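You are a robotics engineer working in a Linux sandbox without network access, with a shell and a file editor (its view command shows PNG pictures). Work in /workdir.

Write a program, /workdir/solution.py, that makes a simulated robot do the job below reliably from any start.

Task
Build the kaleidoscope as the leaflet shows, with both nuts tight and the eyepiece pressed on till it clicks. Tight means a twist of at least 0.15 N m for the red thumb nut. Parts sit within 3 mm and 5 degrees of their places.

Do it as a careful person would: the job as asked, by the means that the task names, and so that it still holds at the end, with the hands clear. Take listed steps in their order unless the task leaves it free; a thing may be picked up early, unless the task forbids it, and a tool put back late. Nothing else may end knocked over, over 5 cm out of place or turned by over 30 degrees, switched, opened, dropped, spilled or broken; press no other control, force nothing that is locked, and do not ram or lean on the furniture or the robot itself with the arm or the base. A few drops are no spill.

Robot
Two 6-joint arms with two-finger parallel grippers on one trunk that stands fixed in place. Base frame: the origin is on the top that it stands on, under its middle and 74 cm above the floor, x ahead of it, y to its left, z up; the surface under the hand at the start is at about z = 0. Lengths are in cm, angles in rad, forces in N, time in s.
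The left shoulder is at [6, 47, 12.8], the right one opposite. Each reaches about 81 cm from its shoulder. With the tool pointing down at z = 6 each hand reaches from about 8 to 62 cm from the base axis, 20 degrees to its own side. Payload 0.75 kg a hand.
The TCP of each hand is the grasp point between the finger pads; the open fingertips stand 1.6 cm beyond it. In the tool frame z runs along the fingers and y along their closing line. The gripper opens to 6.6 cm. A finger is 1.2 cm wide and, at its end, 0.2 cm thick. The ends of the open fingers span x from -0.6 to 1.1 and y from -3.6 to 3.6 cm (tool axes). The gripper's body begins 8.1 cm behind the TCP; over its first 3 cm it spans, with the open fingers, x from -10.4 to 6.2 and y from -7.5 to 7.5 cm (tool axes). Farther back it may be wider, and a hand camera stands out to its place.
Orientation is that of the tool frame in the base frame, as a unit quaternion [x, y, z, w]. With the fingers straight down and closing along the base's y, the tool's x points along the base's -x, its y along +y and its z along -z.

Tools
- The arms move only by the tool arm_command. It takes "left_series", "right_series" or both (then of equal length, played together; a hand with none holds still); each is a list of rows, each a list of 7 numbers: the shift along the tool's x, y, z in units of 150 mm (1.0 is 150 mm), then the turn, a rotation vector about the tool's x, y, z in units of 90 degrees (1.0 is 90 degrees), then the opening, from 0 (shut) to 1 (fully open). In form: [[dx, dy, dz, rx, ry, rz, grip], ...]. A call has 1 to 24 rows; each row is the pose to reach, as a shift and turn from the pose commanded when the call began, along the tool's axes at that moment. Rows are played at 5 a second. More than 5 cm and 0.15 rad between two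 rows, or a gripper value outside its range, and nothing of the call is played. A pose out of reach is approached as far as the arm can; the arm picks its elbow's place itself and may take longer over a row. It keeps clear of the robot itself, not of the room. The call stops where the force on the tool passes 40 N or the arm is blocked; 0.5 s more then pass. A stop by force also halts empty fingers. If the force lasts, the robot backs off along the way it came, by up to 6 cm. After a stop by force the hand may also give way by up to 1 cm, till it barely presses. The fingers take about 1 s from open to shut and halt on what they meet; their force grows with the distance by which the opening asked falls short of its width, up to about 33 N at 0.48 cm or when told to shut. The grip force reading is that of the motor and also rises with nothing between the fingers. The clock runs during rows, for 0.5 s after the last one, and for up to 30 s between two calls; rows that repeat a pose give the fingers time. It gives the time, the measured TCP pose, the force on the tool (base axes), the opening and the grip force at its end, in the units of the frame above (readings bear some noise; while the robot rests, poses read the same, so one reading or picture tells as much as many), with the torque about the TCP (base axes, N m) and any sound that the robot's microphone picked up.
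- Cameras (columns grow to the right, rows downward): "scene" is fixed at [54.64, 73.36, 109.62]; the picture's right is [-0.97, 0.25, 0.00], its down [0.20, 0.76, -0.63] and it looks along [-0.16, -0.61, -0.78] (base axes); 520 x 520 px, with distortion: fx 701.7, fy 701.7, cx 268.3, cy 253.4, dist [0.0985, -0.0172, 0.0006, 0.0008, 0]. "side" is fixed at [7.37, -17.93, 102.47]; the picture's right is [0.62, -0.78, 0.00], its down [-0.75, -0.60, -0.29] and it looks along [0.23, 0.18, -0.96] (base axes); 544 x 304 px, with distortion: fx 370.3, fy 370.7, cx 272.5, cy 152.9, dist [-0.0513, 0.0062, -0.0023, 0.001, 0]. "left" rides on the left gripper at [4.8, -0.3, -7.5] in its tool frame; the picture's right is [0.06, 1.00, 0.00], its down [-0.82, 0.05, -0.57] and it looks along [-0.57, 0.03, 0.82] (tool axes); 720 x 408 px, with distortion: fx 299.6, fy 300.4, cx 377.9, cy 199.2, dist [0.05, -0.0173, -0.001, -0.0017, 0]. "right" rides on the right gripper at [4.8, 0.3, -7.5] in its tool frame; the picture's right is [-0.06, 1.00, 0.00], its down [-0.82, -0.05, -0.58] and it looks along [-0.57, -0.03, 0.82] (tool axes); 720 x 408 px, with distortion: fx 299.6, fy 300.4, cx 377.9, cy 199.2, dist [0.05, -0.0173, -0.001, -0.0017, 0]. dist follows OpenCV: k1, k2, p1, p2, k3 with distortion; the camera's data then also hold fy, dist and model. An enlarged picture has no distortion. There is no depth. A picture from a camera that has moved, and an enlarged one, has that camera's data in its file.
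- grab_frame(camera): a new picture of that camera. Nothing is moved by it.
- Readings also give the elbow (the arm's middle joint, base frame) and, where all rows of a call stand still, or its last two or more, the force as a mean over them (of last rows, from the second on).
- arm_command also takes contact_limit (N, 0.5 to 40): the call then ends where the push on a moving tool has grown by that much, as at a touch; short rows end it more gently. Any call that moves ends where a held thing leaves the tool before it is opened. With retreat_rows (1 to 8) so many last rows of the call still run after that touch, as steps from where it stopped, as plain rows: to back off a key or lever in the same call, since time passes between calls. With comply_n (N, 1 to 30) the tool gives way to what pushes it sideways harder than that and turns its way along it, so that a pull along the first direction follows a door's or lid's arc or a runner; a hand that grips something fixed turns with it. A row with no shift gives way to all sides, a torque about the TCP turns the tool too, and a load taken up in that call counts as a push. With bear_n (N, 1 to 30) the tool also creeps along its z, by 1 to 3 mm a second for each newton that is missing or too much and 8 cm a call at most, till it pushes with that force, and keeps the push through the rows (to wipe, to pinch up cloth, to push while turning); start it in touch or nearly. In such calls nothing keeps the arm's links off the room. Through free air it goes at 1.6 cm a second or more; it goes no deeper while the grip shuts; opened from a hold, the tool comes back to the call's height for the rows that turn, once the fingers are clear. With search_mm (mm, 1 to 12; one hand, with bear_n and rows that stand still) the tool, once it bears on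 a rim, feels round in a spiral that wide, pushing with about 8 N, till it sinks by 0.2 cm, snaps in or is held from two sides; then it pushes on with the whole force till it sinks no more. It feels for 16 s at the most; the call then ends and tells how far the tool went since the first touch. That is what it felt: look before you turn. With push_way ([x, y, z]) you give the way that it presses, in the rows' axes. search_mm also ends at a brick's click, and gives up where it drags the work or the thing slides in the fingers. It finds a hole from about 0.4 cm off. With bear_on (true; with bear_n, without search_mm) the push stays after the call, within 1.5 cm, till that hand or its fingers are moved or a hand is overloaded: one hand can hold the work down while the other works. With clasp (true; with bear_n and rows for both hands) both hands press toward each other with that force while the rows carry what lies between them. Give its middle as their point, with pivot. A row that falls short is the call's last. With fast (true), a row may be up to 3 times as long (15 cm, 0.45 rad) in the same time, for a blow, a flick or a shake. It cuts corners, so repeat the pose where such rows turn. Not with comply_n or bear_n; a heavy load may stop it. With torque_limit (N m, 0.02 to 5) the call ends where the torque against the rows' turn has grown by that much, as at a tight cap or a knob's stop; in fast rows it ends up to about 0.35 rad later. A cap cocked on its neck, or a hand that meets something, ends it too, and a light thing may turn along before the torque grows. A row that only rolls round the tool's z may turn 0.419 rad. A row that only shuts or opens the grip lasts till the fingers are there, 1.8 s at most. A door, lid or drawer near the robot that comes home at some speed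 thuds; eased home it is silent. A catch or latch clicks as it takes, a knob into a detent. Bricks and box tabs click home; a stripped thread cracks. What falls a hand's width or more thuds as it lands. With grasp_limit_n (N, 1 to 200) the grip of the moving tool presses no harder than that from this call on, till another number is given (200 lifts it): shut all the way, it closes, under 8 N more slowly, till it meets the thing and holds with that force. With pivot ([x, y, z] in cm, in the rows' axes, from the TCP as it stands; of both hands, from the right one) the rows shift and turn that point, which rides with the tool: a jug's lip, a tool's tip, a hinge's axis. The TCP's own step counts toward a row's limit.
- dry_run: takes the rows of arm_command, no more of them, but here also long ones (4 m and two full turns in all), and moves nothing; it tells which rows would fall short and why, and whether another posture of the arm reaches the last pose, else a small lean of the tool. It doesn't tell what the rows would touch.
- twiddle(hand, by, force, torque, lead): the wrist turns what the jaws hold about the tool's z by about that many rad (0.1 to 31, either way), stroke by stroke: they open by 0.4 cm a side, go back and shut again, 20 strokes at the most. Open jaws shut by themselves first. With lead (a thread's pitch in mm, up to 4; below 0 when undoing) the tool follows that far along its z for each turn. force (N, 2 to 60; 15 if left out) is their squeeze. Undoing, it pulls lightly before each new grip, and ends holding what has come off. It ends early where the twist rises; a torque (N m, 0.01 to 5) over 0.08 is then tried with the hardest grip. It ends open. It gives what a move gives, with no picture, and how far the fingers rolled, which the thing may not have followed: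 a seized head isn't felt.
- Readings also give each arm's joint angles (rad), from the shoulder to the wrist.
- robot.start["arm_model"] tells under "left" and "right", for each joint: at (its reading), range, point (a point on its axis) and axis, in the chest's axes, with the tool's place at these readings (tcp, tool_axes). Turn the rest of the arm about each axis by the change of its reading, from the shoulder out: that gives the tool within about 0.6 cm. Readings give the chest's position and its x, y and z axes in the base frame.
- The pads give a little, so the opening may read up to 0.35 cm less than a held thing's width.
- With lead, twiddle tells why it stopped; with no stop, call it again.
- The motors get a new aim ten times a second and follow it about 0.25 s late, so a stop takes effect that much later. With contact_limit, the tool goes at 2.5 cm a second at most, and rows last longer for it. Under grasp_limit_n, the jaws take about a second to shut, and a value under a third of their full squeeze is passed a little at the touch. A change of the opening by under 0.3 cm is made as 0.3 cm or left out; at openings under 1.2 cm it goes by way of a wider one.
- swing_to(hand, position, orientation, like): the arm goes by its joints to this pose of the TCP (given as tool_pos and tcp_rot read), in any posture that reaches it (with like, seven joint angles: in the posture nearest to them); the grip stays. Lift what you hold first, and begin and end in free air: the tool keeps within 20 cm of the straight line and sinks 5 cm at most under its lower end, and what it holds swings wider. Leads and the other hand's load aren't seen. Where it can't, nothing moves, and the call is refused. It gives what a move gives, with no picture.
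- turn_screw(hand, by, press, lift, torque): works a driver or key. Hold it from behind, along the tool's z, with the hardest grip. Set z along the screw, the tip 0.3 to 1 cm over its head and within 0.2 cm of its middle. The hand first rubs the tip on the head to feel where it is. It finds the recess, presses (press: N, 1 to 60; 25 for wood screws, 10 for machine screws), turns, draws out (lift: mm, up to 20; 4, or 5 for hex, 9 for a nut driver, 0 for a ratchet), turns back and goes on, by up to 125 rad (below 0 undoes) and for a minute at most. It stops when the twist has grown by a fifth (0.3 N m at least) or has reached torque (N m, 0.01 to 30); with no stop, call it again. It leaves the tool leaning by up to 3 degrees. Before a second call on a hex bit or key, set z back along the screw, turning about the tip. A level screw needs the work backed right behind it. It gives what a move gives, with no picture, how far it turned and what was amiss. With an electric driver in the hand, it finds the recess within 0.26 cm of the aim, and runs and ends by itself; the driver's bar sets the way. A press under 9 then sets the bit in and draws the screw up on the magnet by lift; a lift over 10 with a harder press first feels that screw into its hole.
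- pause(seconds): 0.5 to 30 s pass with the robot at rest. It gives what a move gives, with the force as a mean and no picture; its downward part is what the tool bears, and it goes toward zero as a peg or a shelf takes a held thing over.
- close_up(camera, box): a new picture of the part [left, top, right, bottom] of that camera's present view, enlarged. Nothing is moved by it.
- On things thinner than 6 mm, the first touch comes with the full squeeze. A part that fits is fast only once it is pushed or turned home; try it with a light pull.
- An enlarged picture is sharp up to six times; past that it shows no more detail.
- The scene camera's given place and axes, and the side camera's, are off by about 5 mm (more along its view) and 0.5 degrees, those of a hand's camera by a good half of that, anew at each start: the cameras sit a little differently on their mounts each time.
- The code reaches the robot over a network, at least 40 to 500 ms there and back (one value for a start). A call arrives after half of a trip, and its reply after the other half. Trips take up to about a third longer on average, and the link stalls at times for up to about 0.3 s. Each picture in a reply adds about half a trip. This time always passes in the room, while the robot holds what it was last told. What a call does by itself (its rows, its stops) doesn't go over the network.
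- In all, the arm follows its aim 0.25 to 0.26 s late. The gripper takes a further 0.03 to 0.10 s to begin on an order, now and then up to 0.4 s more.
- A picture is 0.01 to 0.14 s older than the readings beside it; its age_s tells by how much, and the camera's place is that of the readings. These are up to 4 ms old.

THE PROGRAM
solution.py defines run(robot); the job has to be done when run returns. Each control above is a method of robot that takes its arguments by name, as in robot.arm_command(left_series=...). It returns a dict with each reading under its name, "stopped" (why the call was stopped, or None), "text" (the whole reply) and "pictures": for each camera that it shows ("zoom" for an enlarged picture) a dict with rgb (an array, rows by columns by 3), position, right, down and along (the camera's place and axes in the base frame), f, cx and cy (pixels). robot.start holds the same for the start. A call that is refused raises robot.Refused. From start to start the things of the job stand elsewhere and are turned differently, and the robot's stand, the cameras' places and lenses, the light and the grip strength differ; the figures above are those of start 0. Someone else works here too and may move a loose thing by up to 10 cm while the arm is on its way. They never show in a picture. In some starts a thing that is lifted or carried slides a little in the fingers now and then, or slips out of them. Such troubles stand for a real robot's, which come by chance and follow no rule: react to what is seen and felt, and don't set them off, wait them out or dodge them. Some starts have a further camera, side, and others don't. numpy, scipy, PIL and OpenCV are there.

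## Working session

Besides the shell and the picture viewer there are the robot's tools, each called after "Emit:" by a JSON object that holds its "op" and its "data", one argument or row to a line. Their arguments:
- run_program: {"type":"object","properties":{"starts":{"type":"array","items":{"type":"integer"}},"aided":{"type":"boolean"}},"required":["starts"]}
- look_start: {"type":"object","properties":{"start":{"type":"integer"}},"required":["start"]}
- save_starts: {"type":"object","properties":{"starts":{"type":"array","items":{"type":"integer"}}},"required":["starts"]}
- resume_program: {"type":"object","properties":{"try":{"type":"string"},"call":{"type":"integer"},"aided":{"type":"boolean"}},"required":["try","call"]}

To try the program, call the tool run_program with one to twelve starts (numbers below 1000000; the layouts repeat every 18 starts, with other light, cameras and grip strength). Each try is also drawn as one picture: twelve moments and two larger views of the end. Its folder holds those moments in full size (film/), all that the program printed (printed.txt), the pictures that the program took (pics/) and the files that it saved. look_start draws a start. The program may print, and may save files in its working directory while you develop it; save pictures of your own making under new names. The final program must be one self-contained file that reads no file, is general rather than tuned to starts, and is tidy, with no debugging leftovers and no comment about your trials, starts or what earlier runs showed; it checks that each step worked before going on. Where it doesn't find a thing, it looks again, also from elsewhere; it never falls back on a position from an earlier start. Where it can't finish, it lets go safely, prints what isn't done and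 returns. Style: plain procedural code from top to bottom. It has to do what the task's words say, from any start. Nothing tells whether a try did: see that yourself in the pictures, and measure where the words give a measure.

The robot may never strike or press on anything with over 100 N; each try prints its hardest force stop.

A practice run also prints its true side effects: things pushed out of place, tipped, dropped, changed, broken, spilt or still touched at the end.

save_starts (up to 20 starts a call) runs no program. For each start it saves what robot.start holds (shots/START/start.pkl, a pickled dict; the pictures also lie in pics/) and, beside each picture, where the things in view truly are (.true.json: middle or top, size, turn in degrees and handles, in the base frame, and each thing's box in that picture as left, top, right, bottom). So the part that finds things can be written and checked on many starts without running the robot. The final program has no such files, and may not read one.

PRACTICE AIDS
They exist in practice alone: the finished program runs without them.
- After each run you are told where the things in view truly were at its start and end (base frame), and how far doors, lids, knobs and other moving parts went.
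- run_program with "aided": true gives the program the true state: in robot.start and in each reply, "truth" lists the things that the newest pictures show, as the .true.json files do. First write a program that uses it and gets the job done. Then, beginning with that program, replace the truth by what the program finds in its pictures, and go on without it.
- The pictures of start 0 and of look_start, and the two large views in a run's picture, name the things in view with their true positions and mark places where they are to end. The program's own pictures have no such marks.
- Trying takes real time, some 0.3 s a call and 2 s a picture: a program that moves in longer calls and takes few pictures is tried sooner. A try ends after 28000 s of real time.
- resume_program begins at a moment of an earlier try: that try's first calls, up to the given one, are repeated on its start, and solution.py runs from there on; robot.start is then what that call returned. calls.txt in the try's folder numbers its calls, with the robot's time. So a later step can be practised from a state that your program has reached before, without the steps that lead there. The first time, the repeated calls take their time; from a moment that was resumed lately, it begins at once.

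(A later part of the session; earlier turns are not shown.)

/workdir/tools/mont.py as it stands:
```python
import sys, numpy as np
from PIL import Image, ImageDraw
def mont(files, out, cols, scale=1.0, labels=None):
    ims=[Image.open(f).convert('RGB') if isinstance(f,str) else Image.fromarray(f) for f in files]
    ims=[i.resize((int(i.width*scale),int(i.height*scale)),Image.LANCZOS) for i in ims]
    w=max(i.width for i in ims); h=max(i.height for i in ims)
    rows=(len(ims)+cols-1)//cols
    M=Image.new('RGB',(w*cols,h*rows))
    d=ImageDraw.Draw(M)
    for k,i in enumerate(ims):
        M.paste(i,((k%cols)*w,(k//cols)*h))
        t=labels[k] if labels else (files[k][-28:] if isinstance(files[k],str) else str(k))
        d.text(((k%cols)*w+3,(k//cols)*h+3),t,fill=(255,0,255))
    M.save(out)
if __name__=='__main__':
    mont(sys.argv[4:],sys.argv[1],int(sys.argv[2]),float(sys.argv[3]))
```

View /workdir/view/m1.png

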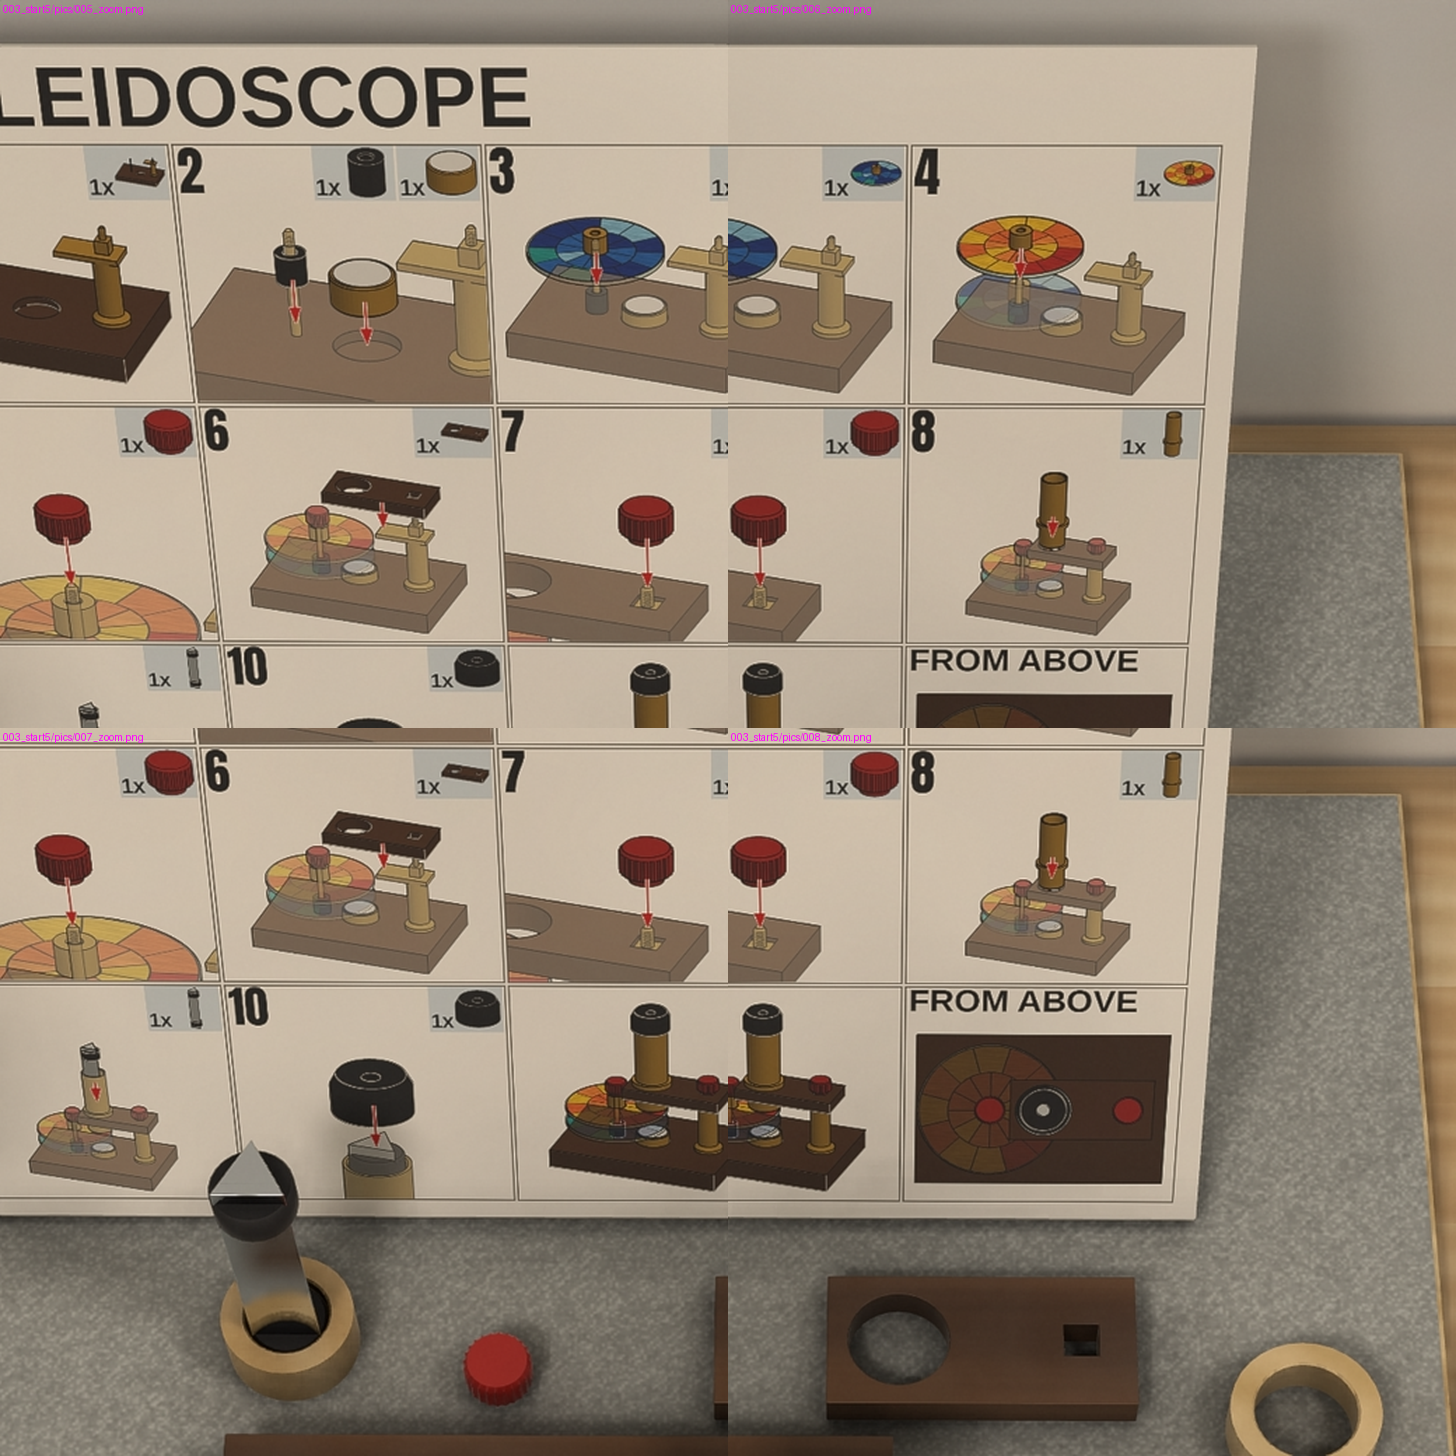

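View /workdir/runs/003_start5/film.png

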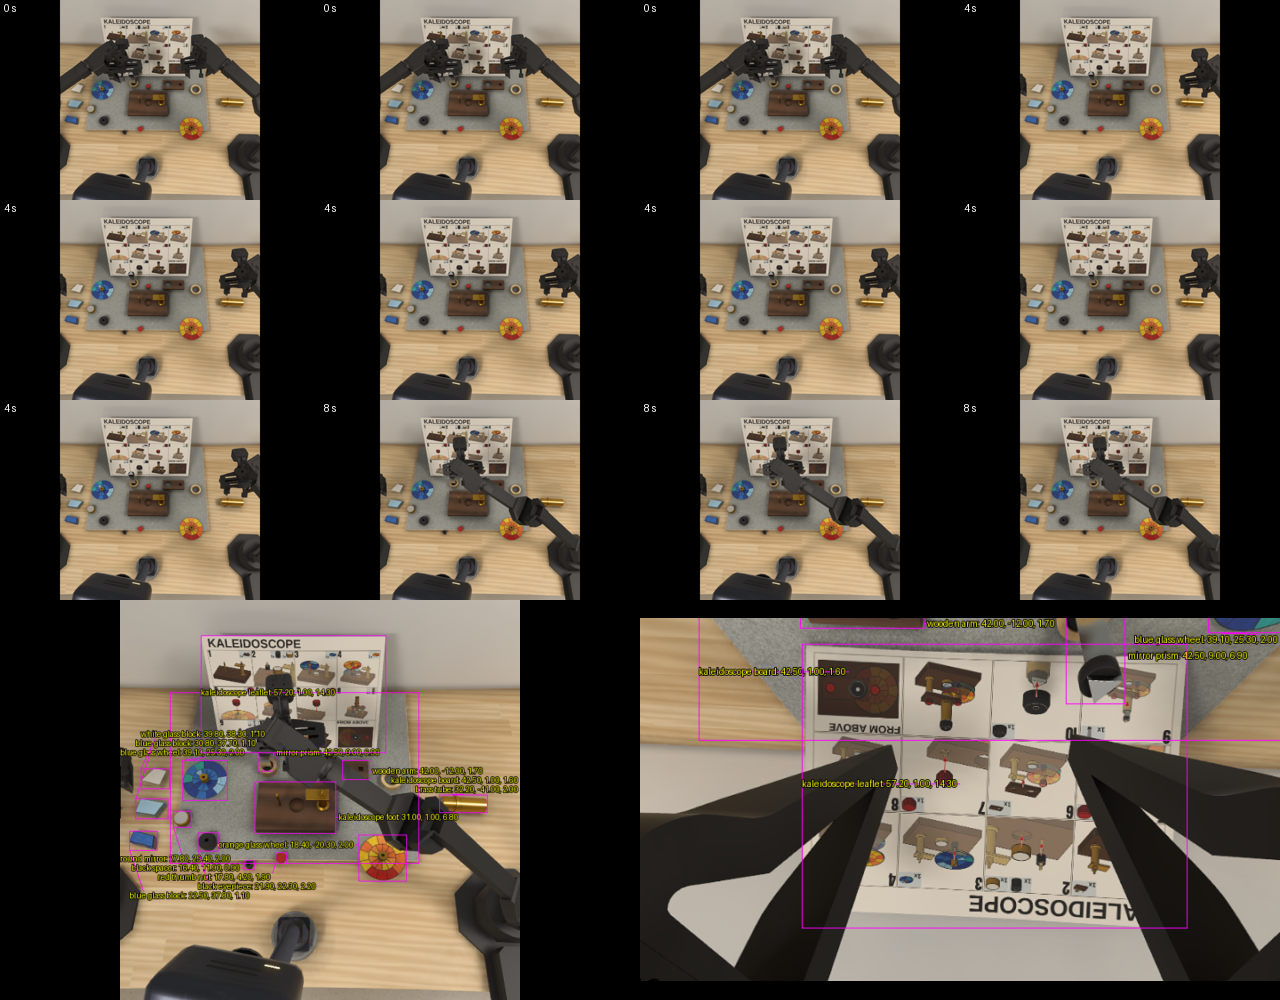

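```bash
cd /workdir; pip list 2>/dev/null | head -40; which gcc g++ cc
mkdir -p src exp; cat > exp/lib0.py <<'E'
import numpy as np, time, pickle, json
from scipy.spatial.transform import Rotation as Rot
A=np.array
def unit(v): v=A(v,float); return v/np.linalg.norm(v)
def rotvec(v): return Rot.from_rotvec(v).as_matrix()
def Rz(a): return rotvec([0,0,a])
def tool_R(yaw,tilt=0.0):
    # yaw: heading that the camera looks toward; tilt: fingers lean toward that heading
    return Rz(yaw)@rotvec([0,-tilt,0])@np.diag([-1.,1,-1])
class S: pass
def upd(r):
    if 'left_tool_pos' in r: S.r=r
    return r
def pose(h): return A(S.r[h+'_tool_pos'],float),Rot.from_quat(S.r[h+'_tcp_rot']).as_matrix()
def swing(h,p,R): return upd(S.robot.swing_to(hand=h,position=[float(x) for x in p],orientation=[float(x) for x in Rot.from_matrix(R).as_quat()]))
def rel(h,dp,dr=(0,0,0),grip=None,step=3.0,hold=0,**kw):
    p,R=pose(h)
    if grip is None: grip=S.grip[h]
    S.grip[h]=grip
    d=R.T@A(dp,float); w=R.T@A(dr,float)
    n=int(max(1,np.ceil(np.linalg.norm(d)/step),np.ceil(np.linalg.norm(w)/0.12)))
    rows=[[float(x) for x in [*(d*k/n/15),*(w*k/n/(np.pi/2)),grip]] for k in range(1,n+1)]
    rows+= [rows[-1]]*hold
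    return upd(S.robot.arm_command(**{h+'_series':rows},**kw))
def goto(h,p,R,n=2,**kw):
    for i in range(n):
        p0,R0=pose(h)
        r=rel(h,A(p)-p0,Rot.from_matrix(R@R0.T).as_rotvec(),**kw)
    return r
def begin(robot):
    S.robot=robot; S.r=robot.start; S.grip={'left':1.0,'right':1.0}; S.log=[]
def grab(c,tag=''):
    r=S.robot.grab_frame(camera=c); p=r['pictures'][c]; keep(c,p,r,tag); return p
def keep(c,p,r,tag):
    S.log.append(dict(cam=c,tag=tag,pic=p,read={k:v for k,v in S.r.items() if k not in('pictures','text','truth','arm_model')},truth=r.get('truth')))
def zoom(c,box,tag=''):
    r=S.robot.close_up(camera=c,box=[int(round(x)) for x in box]); p=r['pictures']['zoom']; keep(c,p,r,tag); return p
def project(p,X):
    d=A(X,float)-p['position']; x=d@p['right']/(d@p['along']); y=d@p['down']/(d@p['along'])
    if 'dist' in p:
        k1,k2,p1,p2,k3=p['dist']; r2=x*x+y*y; s=1+k1*r2+k2*r2*r2
        x,y=x*s+2*p1*x*y+p2*(r2+2*x*x),y*s+p1*(r2+2*y*y)+2*p2*x*y
    return A([p['f']*x+p['cx'],p.get('fy',p['f'])*y+p['cy']])
def zoom_at(c,p,X,k,tag=''):
    H,W=p['rgb'].shape[:2]; u,v=project(p,X); w,h=W/k/2,H/k/2
    u=np.clip(u,w,W-w); v=np.clip(v,h,H-h)
    return zoom(c,[u-w,v-h,u+w,v+h],tag)
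def look_pose(target,yaw,elev,dist):
    # camera on the ray at this elevation, dist from the target
    R=tool_R(yaw,np.radians(55-elev))
    d=Rz(yaw)@A([np.cos(np.radians(elev)),0,-np.sin(np.radians(elev))])
    return A(target)-d*dist-R@A([4.8,0,-7.5]),R
def save(): pickle.dump(S.log,open('log.pkl','wb'))
def truth(name,r=None):
    return [t for t in (r or S.robot.start)['truth'] if t['name']==name]
E
cat > exp/e2.py <<'E'
def run(robot):
    begin(robot)
    print(json.dumps(robot.start['truth'])[:600])
    swing('left',[25,35,28],tool_R(0)); swing('right',[25,-35,28],tool_R(0))
    sc=grab('scene')
    F=A([31,1,0.])
    for n,X in [('foot',[31,5,5]),('foot',[31,-4,7]),('tube',[32.2,-41,2]),('arm',[42,-12,2]),('prism',[42.5,9,7]),('eye',[24,25,2]),('wheel',[18.4,-20.3,2])]:
        zoom_at('scene',sc,X,6,n)
    # side views of the foot
    for yaw,el,d in [(0.0,10,24),(0.0,40,24),(0.9,15,24)]:
        p,R=look_pose([31,1,8],yaw,el,d)
        try: swing('right',p+[0,0,8],R)
        except robot.Refused as e: print('ref',e); continue
        goto('right',p,R)
        pic=grab('right','foot')
        zoom_at('right',pic,[31,1,7],2.2,'foot')
        zoom_at('right',pic,[31,6,8],5,'axle')
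        zoom_at('right',pic,[31,-5,10],5,'post')
        rel('right',[0,0,10])
    swing('right',[25,-35,28],tool_R(0))
    for n,X,yaw,el,d in [('tube',[32.2,-41,2],0,50,18),('wheel',[18.4,-20.3,2],0.9,25,20),('arm',[42,-12,2],0.5,60,20)]:
        p,R=look_pose(X,yaw,el,d)
        try: swing('right',p+[0,0,10],R)
        except robot.Refused as e: print('ref',e); continue
        goto('right',p,R); pic=grab('right',n); zoom_at('right',pic,X,2.6,n); rel('right',[0,0,12])
    swing('right',[25,-35,28],tool_R(0))
    for n,X,yaw,el,d,k in [('prism',[42.5,9,7],-0.7,30,24,2),('eye',[21.9,22.3,2],-0.9,35,17,4),('mirror',[27.8,29.4,2],-0.5,35,17,4),('spacer',[16.4,11.9,1],-1.3,40,15,6),('nut',[17.8,4.2,2],-1.3,30,16,6)]:
        p,R=look_pose(X,yaw,el,d)
        try: swing('left',p+[0,0,10],R)
        except robot.Refused as e: print('ref',e); continue
        goto('left',p,R); pic=grab('left',n); zoom_at('left',pic,X,k,n); rel('left',[0,0,12])
    save()
E
cat exp/lib0.py exp/e2.py > solution.py
```

```text
which: no gcc in (/usr/local/sbin:/usr/local/bin:/usr/sbin:/usr/bin:/sbin:/bin)
which: no g++ in (/usr/local/sbin:/usr/local/bin:/usr/sbin:/usr/bin:/sbin:/bin)
which: no cc in (/usr/local/sbin:/usr/local/bin:/usr/sbin:/usr/bin:/sbin:/bin)
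```

Emit:
{"op": "run_program", "data": {
  "starts": [5],
  "aided": true
}}

```text
start 5: the program ran to its end; ended at 78 s after 84 calls; force stops 0; side effects: none; picture: runs/004_start5/film.png
truly, at the start (base frame, cm): kaleidoscope foot middle [31.0, 1.0, 6.8], turned -90.0 degrees; round mirror middle [27.8, 29.4, 2.0], turned 91.0 degrees; black spacer middle [16.4, 11.9, 0.9], turned 131.0 degrees; blue glass wheel middle [39.1, 25.3, 2.0], turned 176.0 degrees; orange glass wheel middle [18.4, -20.3, 2.0], turned -153.0 degrees; wooden arm middle [42.0, -12.0, 1.7], turned -90.0 degrees; brass tube middle [32.2, -41.0, 2.0], turned 167.0 degrees; mirror prism middle [42.5, 9.0, 6.9], turned -90.0 degrees; red thumb nut middle [40.9, 1.4, 1.9], turned -166.0 degrees; red thumb nut middle [17.8, 4.2, 1.9], turned 168.0 degrees; black eyepiece middle [21.9, 22.3, 2.2], turned 168.0 degrees; kaleidoscope board middle [42.5, 1.0, 1.6], turned -90.0 degrees; kaleidoscope leaflet middle [57.2, 1.0, 14.3], turned -90.0 degrees; blue glass block middle [30.8, 37.7, 1.1], turned -100.0 degrees; white glass block middle [39.8, 38.3, 1.1], turned -105.0 degrees; blue glass block middle [22.5, 37.8, 1.1], turned 75.0 degrees
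truly, at the end (base frame, cm): kaleidoscope foot middle [31.0, 1.0, 6.8], turned -90.0 degrees; round mirror middle [27.8, 29.4, 2.0], turned 91.0 degrees; black spacer middle [16.4, 11.9, 0.9], turned 131.0 degrees; blue glass wheel middle [39.1, 25.3, 2.0], turned 176.0 degrees; orange glass wheel middle [18.4, -20.3, 2.0], turned -153.0 degrees; wooden arm middle [42.0, -12.0, 1.7], turned -90.0 degrees; brass tube middle [32.2, -41.0, 2.0], turned 167.0 degrees; mirror prism middle [42.5, 9.0, 6.9], turned -90.0 degrees; red thumb nut middle [40.9, 1.4, 1.9], turned -166.0 degrees; red thumb nut middle [17.8, 4.2, 1.9], turned 168.0 degrees; black eyepiece middle [21.9, 22.3, 2.2], turned 168.0 degrees; blue glass block middle [22.5, 37.8, 1.1], turned 75.0 degrees; kaleidoscope board middle [42.5, 1.0, 1.6], turned -90.0 degrees; blue glass block middle [30.8, 37.7, 1.1], turned -100.0 degrees; white glass block middle [39.8, 38.3, 1.1], turned -105.0 degrees; kaleidoscope leaflet middle [57.2, 1.0, 14.3], turned -90.0 degrees
[{"name": "kaleidoscope foot", "centre": [31.0, 1.0, 6.8], "size": [19.6, 13.0, 11.5], "yaw": -90.0, "tilt": 0, "foot_top_z": [1.0, 12.5]}, {"name": "round mirror", "centre": [27.8, 29.4, 2.0], "size": [3.8, 3.8, 1.9], "yaw": 91.0, "tilt": 0, "foot_top_z": [1.0, 2.9]}, {"name": "black spacer", "centre": [16.4, 11.9, 0.9], "size": [1.8, 1.8, 1.8], "yaw": 131.0, "tilt": 0, "foot_top_z": [0.0, 1.8]}, {"name": "blue glass wheel", "centre": [39.1, 25.3, 2.0], "size": [11.4, 11.4, 2.0], "yaw": 176.0, "tilt": 0, "foot_top_z": [1.0, 3.0]}, {"name": "orange glass wheel", "centre": [18.4, -20.3, 2.0], "
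```

```bash
cd /workdir; ls runs/004_start5; grep ref runs/004_start5/printed.txt; python3 - <<'E'
import pickle,sys
sys.path.insert(0,'tools')
from mont import mont
L=pickle.load(open('runs/004_start5/log.pkl','rb'))
print([(i,l['cam'],l['tag']) for i,l in enumerate(L)])
mont([L[i]['pic']['rgb'] for i in range(1,8)],'view/m1.png',3,1,[str(i) for i in range(1,8)])
mont([L[i]['pic']['rgb'] for i in range(8,16)],'view/m2.png',2,1,[str(i) for i in range(8,16)])
E
```

```text
calls.txt
film
film.png
log.pkl
pics
printed.txt
solution.py
[(0, 'scene', ''), (1, 'scene', 'foot'), (2, 'scene', 'foot'), (3, 'scene', 'tube'), (4, 'scene', 'arm'), (5, 'scene', 'prism'), (6, 'scene', 'eye'), (7, 'scene', 'wheel'), (8, 'right', 'foot'), (9, 'right', 'foot'), (10, 'right', 'axle'), (11, 'right', 'post'), (12, 'right', 'foot'), (13, 'right', 'foot'), (14, 'right', 'axle'), (15, 'right', 'post'), (16, 'right', 'foot'), (17, 'right', 'foot'), (18, 'right', 'axle'), (19, 'right', 'post'), (20, 'right', 'tube'), (21, 'right', 'tube'), (22, 'right', 'wheel'), (23, 'right', 'wheel'), (24, 'right', 'arm'), (25, 'right', 'arm'), (26, 'left', 'prism'), (27, 'left', 'prism'), (28, 'left', 'eye'), (29, 'left', 'eye'), (30, 'left', 'mirror'), (31, 'left', 'mirror'), (32, 'left', 'spacer'), (33, 'left', 'spacer'), (34, 'left', 'nut'), (35, 'left', 'nut')]
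```

View /workdir/view/m1.png

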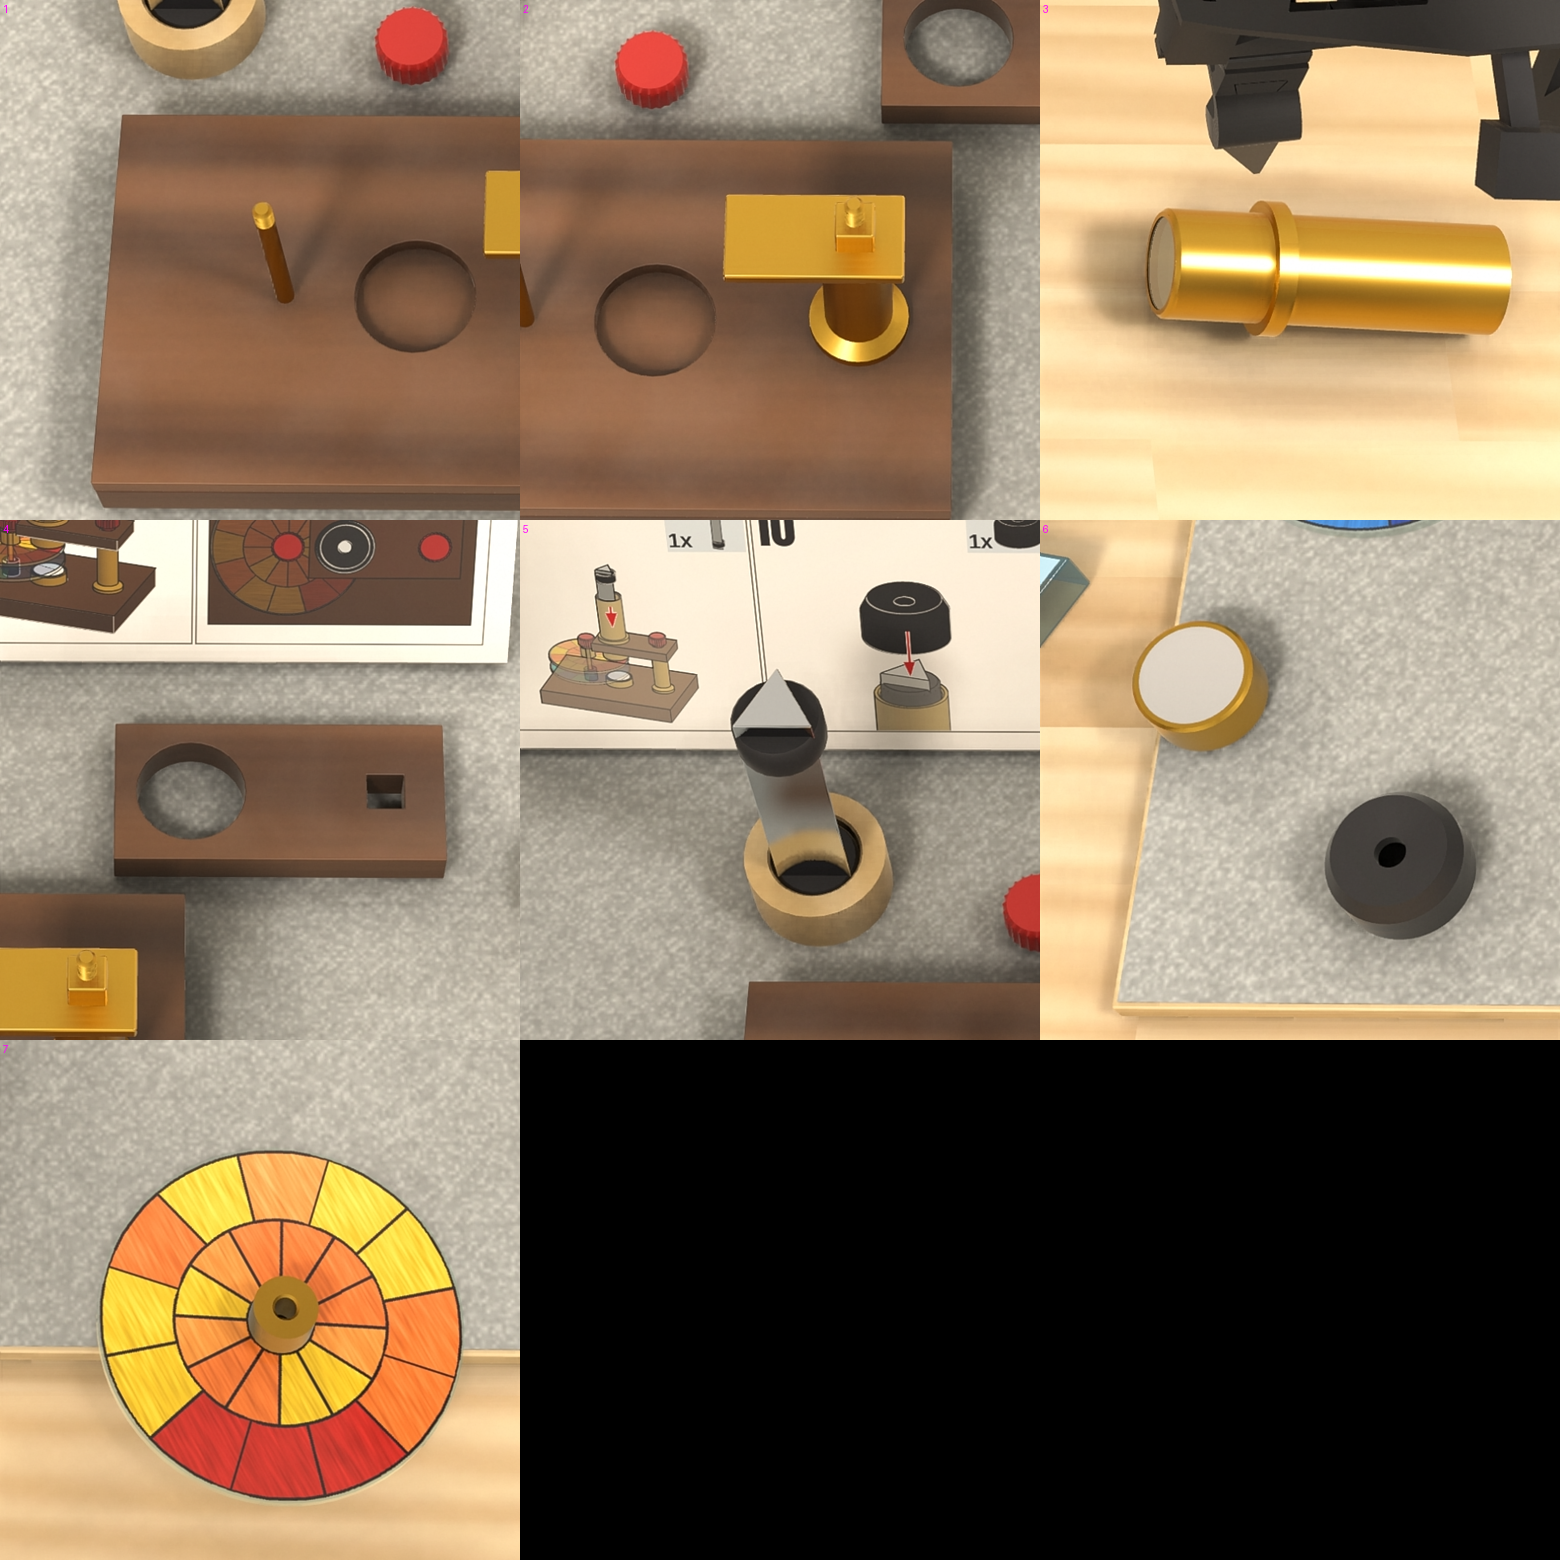

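View /workdir/view/m2.png

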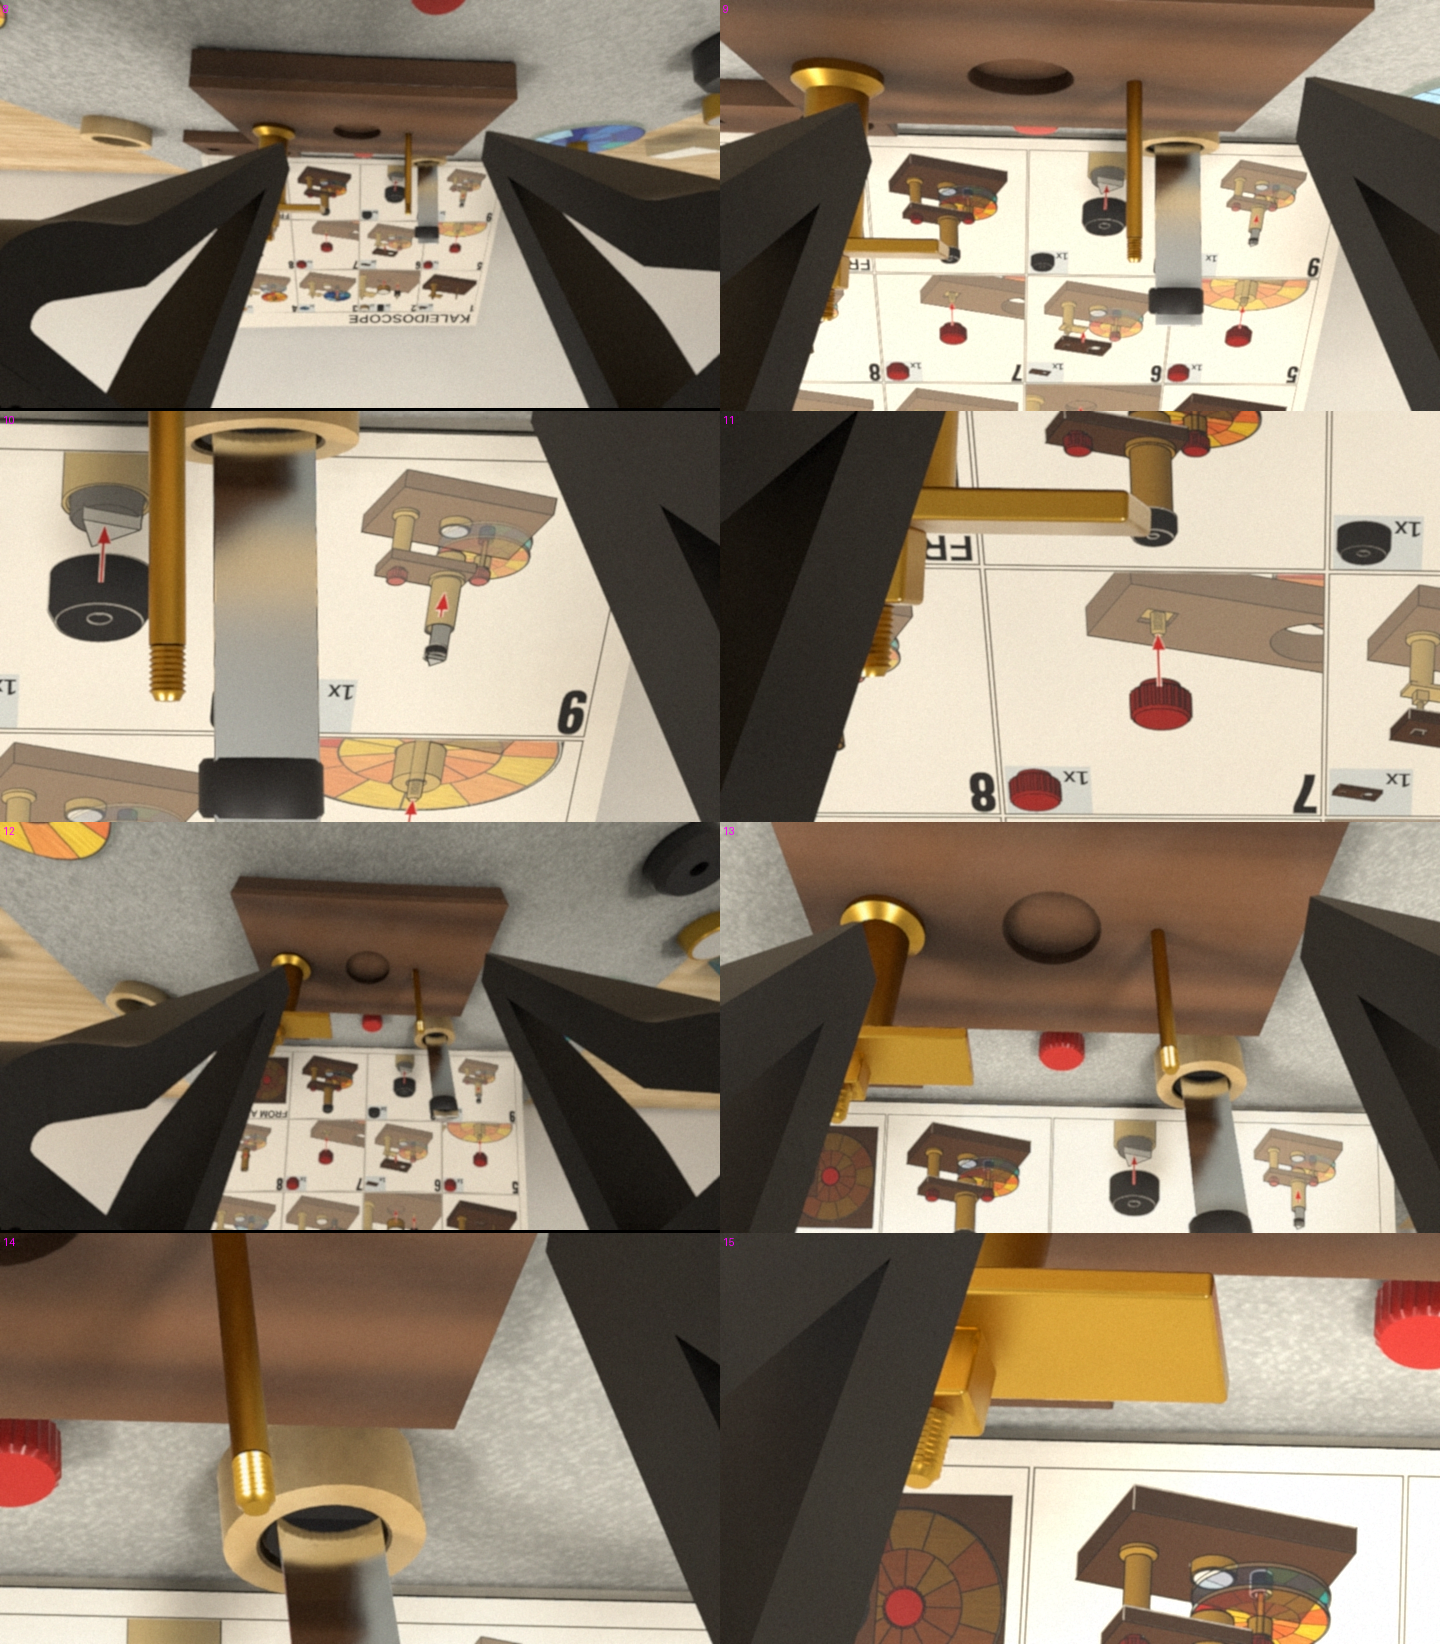

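```bash
cd /workdir; python3 - <<'E'
import pickle,sys
sys.path.insert(0,'tools')
from mont import mont
L=pickle.load(open('runs/004_start5/log.pkl','rb'))
I=[17,19,21,23,25,27,29,31,33,35]
mont([L[i]['pic']['rgb'][::-1,::-1].copy() for i in I],'view/m2.png',2,1,[str(i) for i in I])
print(L[8]['truth'])
E
```

```text
[{'name': 'kaleidoscope foot', 'centre': [31.0, 1.0, 6.8], 'size': [19.6, 13.0, 11.5], 'yaw': -90.0, 'tilt': 0, 'foot_top_z': [1.0, 12.5]}, {'name': 'round mirror', 'centre': [27.8, 29.4, 2.0], 'size': [3.8, 3.8, 1.9], 'yaw': 91.0, 'tilt': 0, 'foot_top_z': [1.0, 2.9]}, {'name': 'black spacer', 'centre': [16.4, 11.9, 0.9], 'size': [1.8, 1.8, 1.8], 'yaw': 131.0, 'tilt': 0, 'foot_top_z': [0.0, 1.8]}, {'name': 'blue glass wheel', 'centre': [39.1, 25.3, 2.0], 'size': [11.4, 11.4, 2.0], 'yaw': 176.0, 'tilt': 0, 'foot_top_z': [1.0, 3.0]}, {'name': 'orange glass wheel', 'centre': [18.4, -20.3, 2.0], 'size': [11.4, 11.4, 2.0], 'yaw': -153.0, 'tilt': 0, 'foot_top_z': [1.0, 3.0]}, {'name': 'wooden arm', 'centre': [42.0, -12.0, 1.7], 'size': [11.2, 5.2, 1.4], 'yaw': -90.0, 'tilt': 0, 'foot_top_z': [1.0, 2.4]}, {'name': 'brass tube', 'centre': [32.2, -41.0, 2.0], 'size': [4.4, 4.4, 10.8], 'yaw': 167.0, 'tilt': 93, 'foot_top_z': [-1.0, 5.0]}, {'name': 'mirror prism', 'centre': [42.5, 9.0, 6.9], 'size': [2.9, 2.9, 11.8], 'yaw': -90.0, 'tilt': 0, 'foot_top_z': [1.0, 12.8]}, {'name': 'red thumb nut', 'centre': [40.9, 1.4, 1.9], 'size': [2.4, 2.4, 1.8], 'yaw': -166.0, 'tilt': 0, 'foot_top_z': [1.0, 2.8]}, {'name': 'red thumb nut', 'centre': [17.8, 4.2, 1.9], 'size': [2.4, 2.4, 1.8], 'yaw': 168.0, 'tilt': 0, 'foot_top_z': [1.0, 2.8]}, {'name': 'black eyepiece', 'centre': [21.9, 22.3, 2.2], 'size': [4.3, 4.3, 2.3], 'yaw': 168.0, 'tilt': 0, 'foot_top_z': [1.0, 3.3]}, {'name': 'blue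 glass block', 'centre': [22.5, 37.8, 1.1], 'size': [6.2, 2.9, 2.2], 'yaw': 75.0, 'tilt': 0, 'foot_top_z': [0.0, 2.2]}, {'name': 'blue glass block', 'centre': [30.8, 37.7, 1.1], 'size': [6.4, 3.9, 2.2], 'yaw': -100.0, 'tilt': 0, 'foot_top_z': [0.0, 2.2]}, {'name': 'kaleidoscope board', 'centre': [42.5, 1.0, 1.6], 'size': [60.0, 50.0, 3.2], 'yaw': -90.0, 'tilt': 0, 'foot_top_z': [0.0, 3.2]}, {'name': 'white glass block', 'centre': [39.8, 38.3, 1.1], 'size': [5.2, 4.5, 2.2], 'yaw': -105.0, 'tilt': 0, 'foot_top_z': [0.0, 2.2]}, {'name': 'blue glass block', 'centre': [30.6, 48.5, 1.1], 'size': [4.6, 4.5, 2.2], 'yaw': -30.0, 'tilt': 0, 'foot_top_z': [0.0, 2.2]}]
```

View /workdir/view/m2.png

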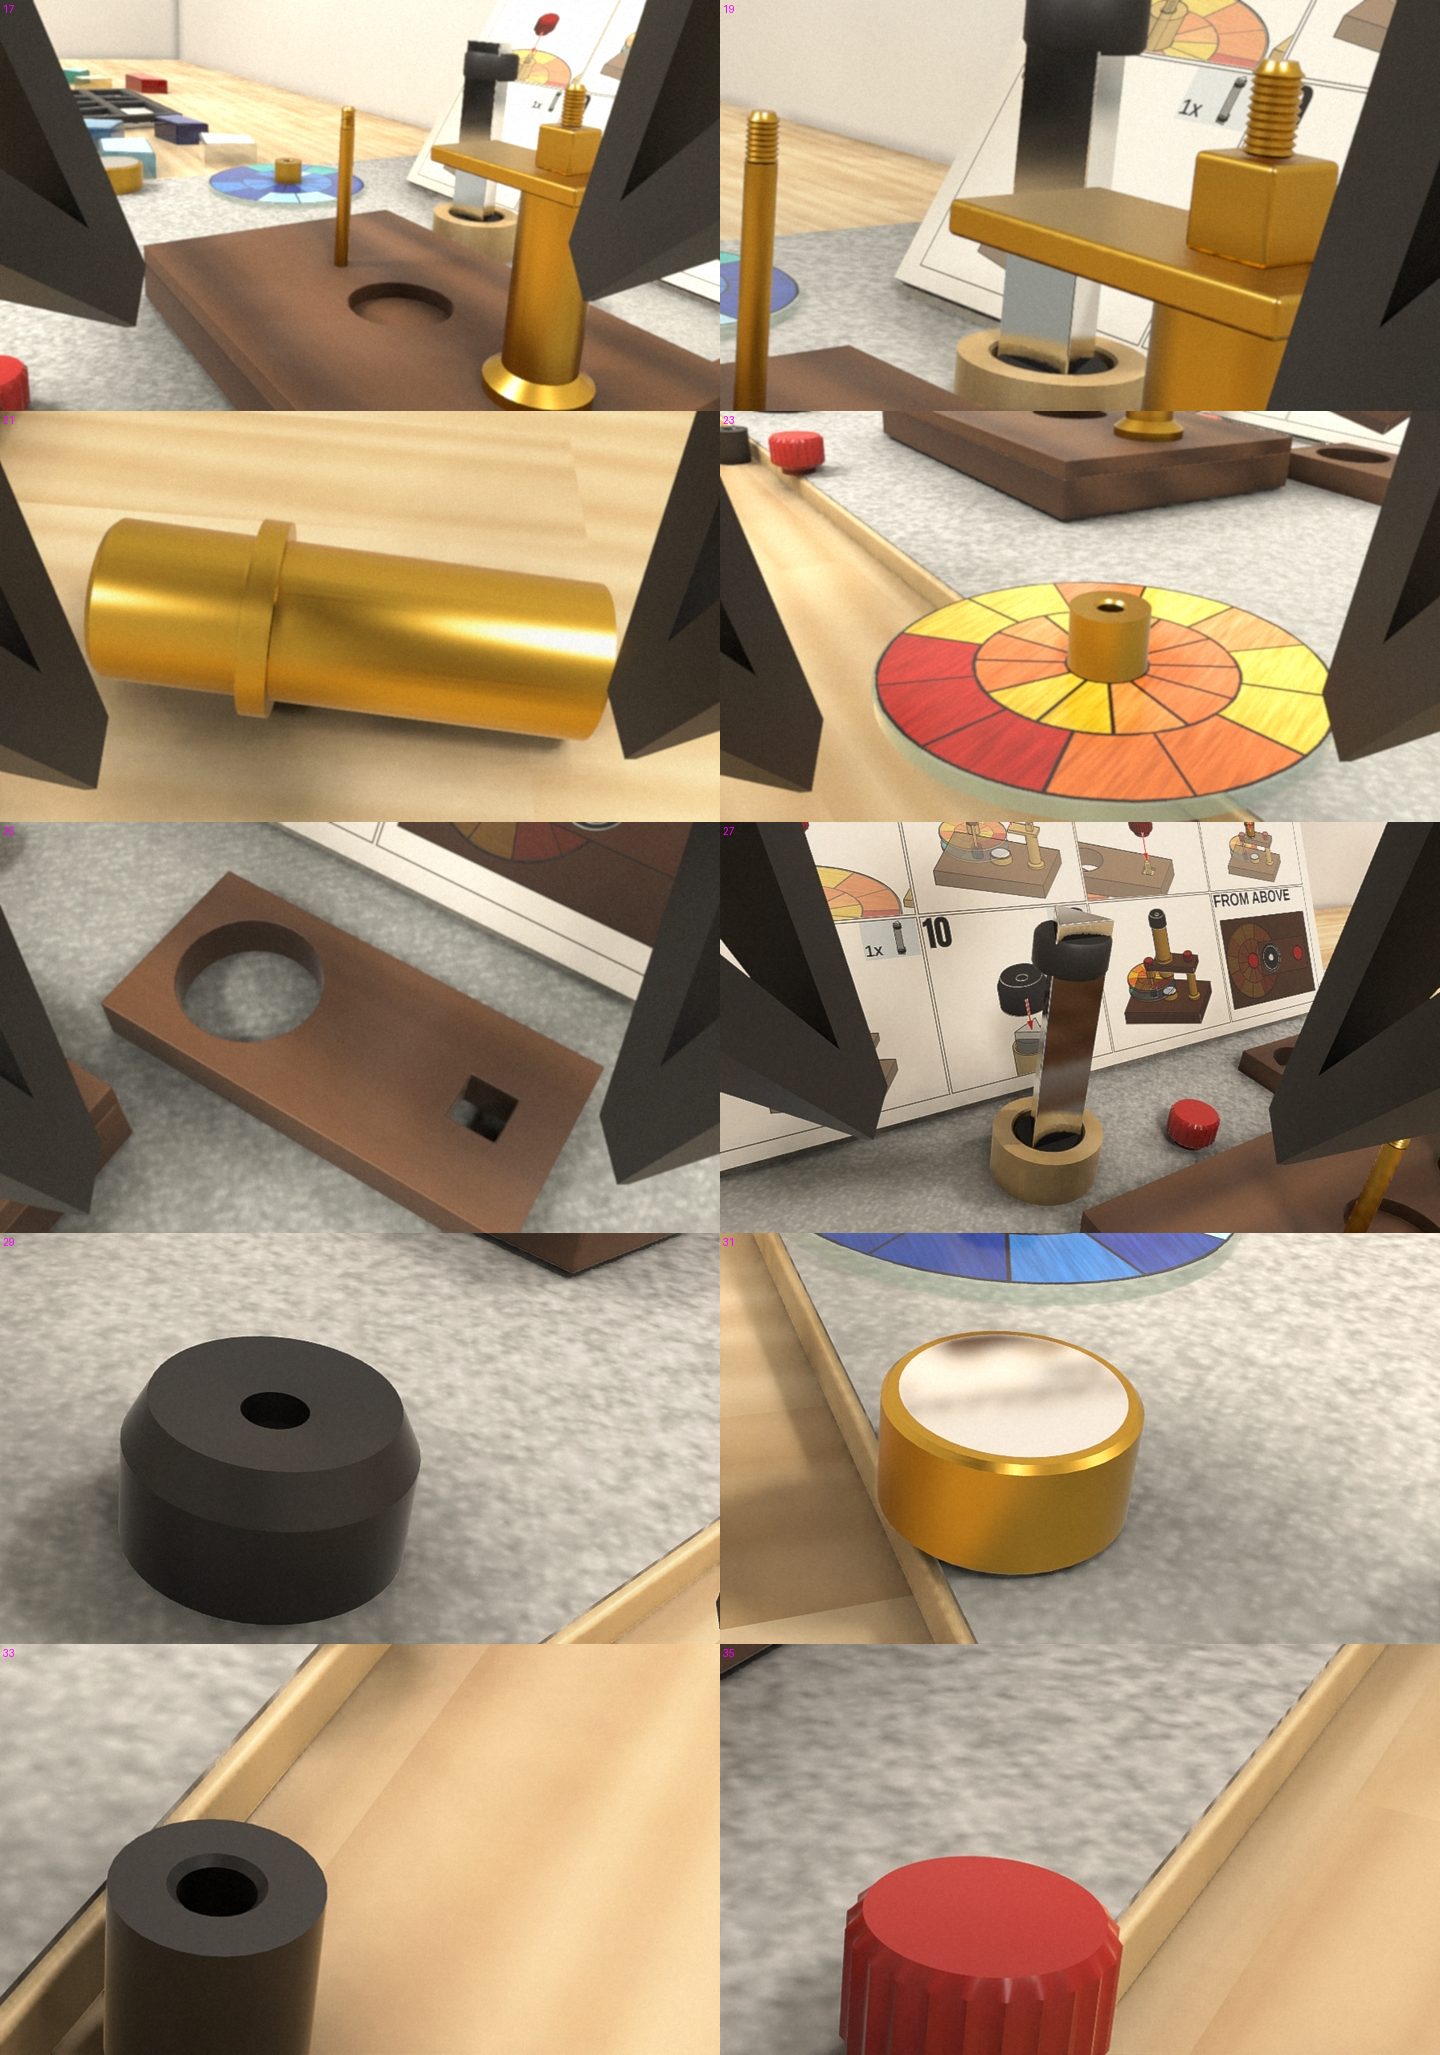

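```bash
cd /workdir; cat > exp/e3.py <<'E'
def run(robot):
    begin(robot)
    swing('right',[25,-35,28],tool_R(0))
    P=A([26,6,20.])
    swing('left',P,tool_R(0)); goto('left',P,tool_R(0))
    p,R=look_pose(P+[0,0,9],np.pi/2,0,36)
    swing('right',p,R); goto('right',p,R)
    for yaw in [0,-45,-90,-135,-180]:
        goto('left',P,tool_R(np.radians(yaw)),n=3)
        pic=grab('right','side%d'%yaw)
        zoom_at('right',pic,P+[0,0,10],1.4,'side%d'%yaw)
        zoom_at('right',pic,P+[0,0,2],4,'side%d'%yaw)
    goto('left',P,tool_R(np.radians(-90)),n=3)
    for g in [0.35,0.0]:
        rel('left',[0,0,0],grip=g,hold=6)
        pic=grab('right','gap'); zoom_at('right',pic,P+[0,0,3],3,'gap')
    # own fingers
    goto('left',[14,14,20],tool_R(-1.2,-0.3),n=2)
    for g in [0.0,0.3,0.6,1.0]:
        r=rel('left',[0,0,0],grip=g,hold=6); print('gap',g,r['left_finger_gap'],r['left_gripper_force'])
        pic=grab('left','own'); zoom('left',[378-180,170-102,378+180,170+102],'own')
    swing('right',[25,-35,28],tool_R(0))
    # small steps
    swing('left',[30,12,22],tool_R(-0.9)); goto('left',[30,12,18],tool_R(-0.9))
    for ax in range(3):
        out=[]
        p0=pose('left')[0]
        for k in [1]*8+[-1]*12+[1]*4:
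            d=np.zeros(3); d[ax]=0.1*k
            rel('left',d); out.append(np.round((pose('left')[0]-p0)*10,1).tolist())
        print('axis',ax,out)
    p0=pose('left')[0]
    for k in range(4):
        upd(robot.pause(seconds=1.0)); print('pause',pose('left')[0]-p0,S.r['left_contact_force'])
    save()
E
cat exp/lib0.py exp/e3.py > solution.py
```

```text
(no output)
```

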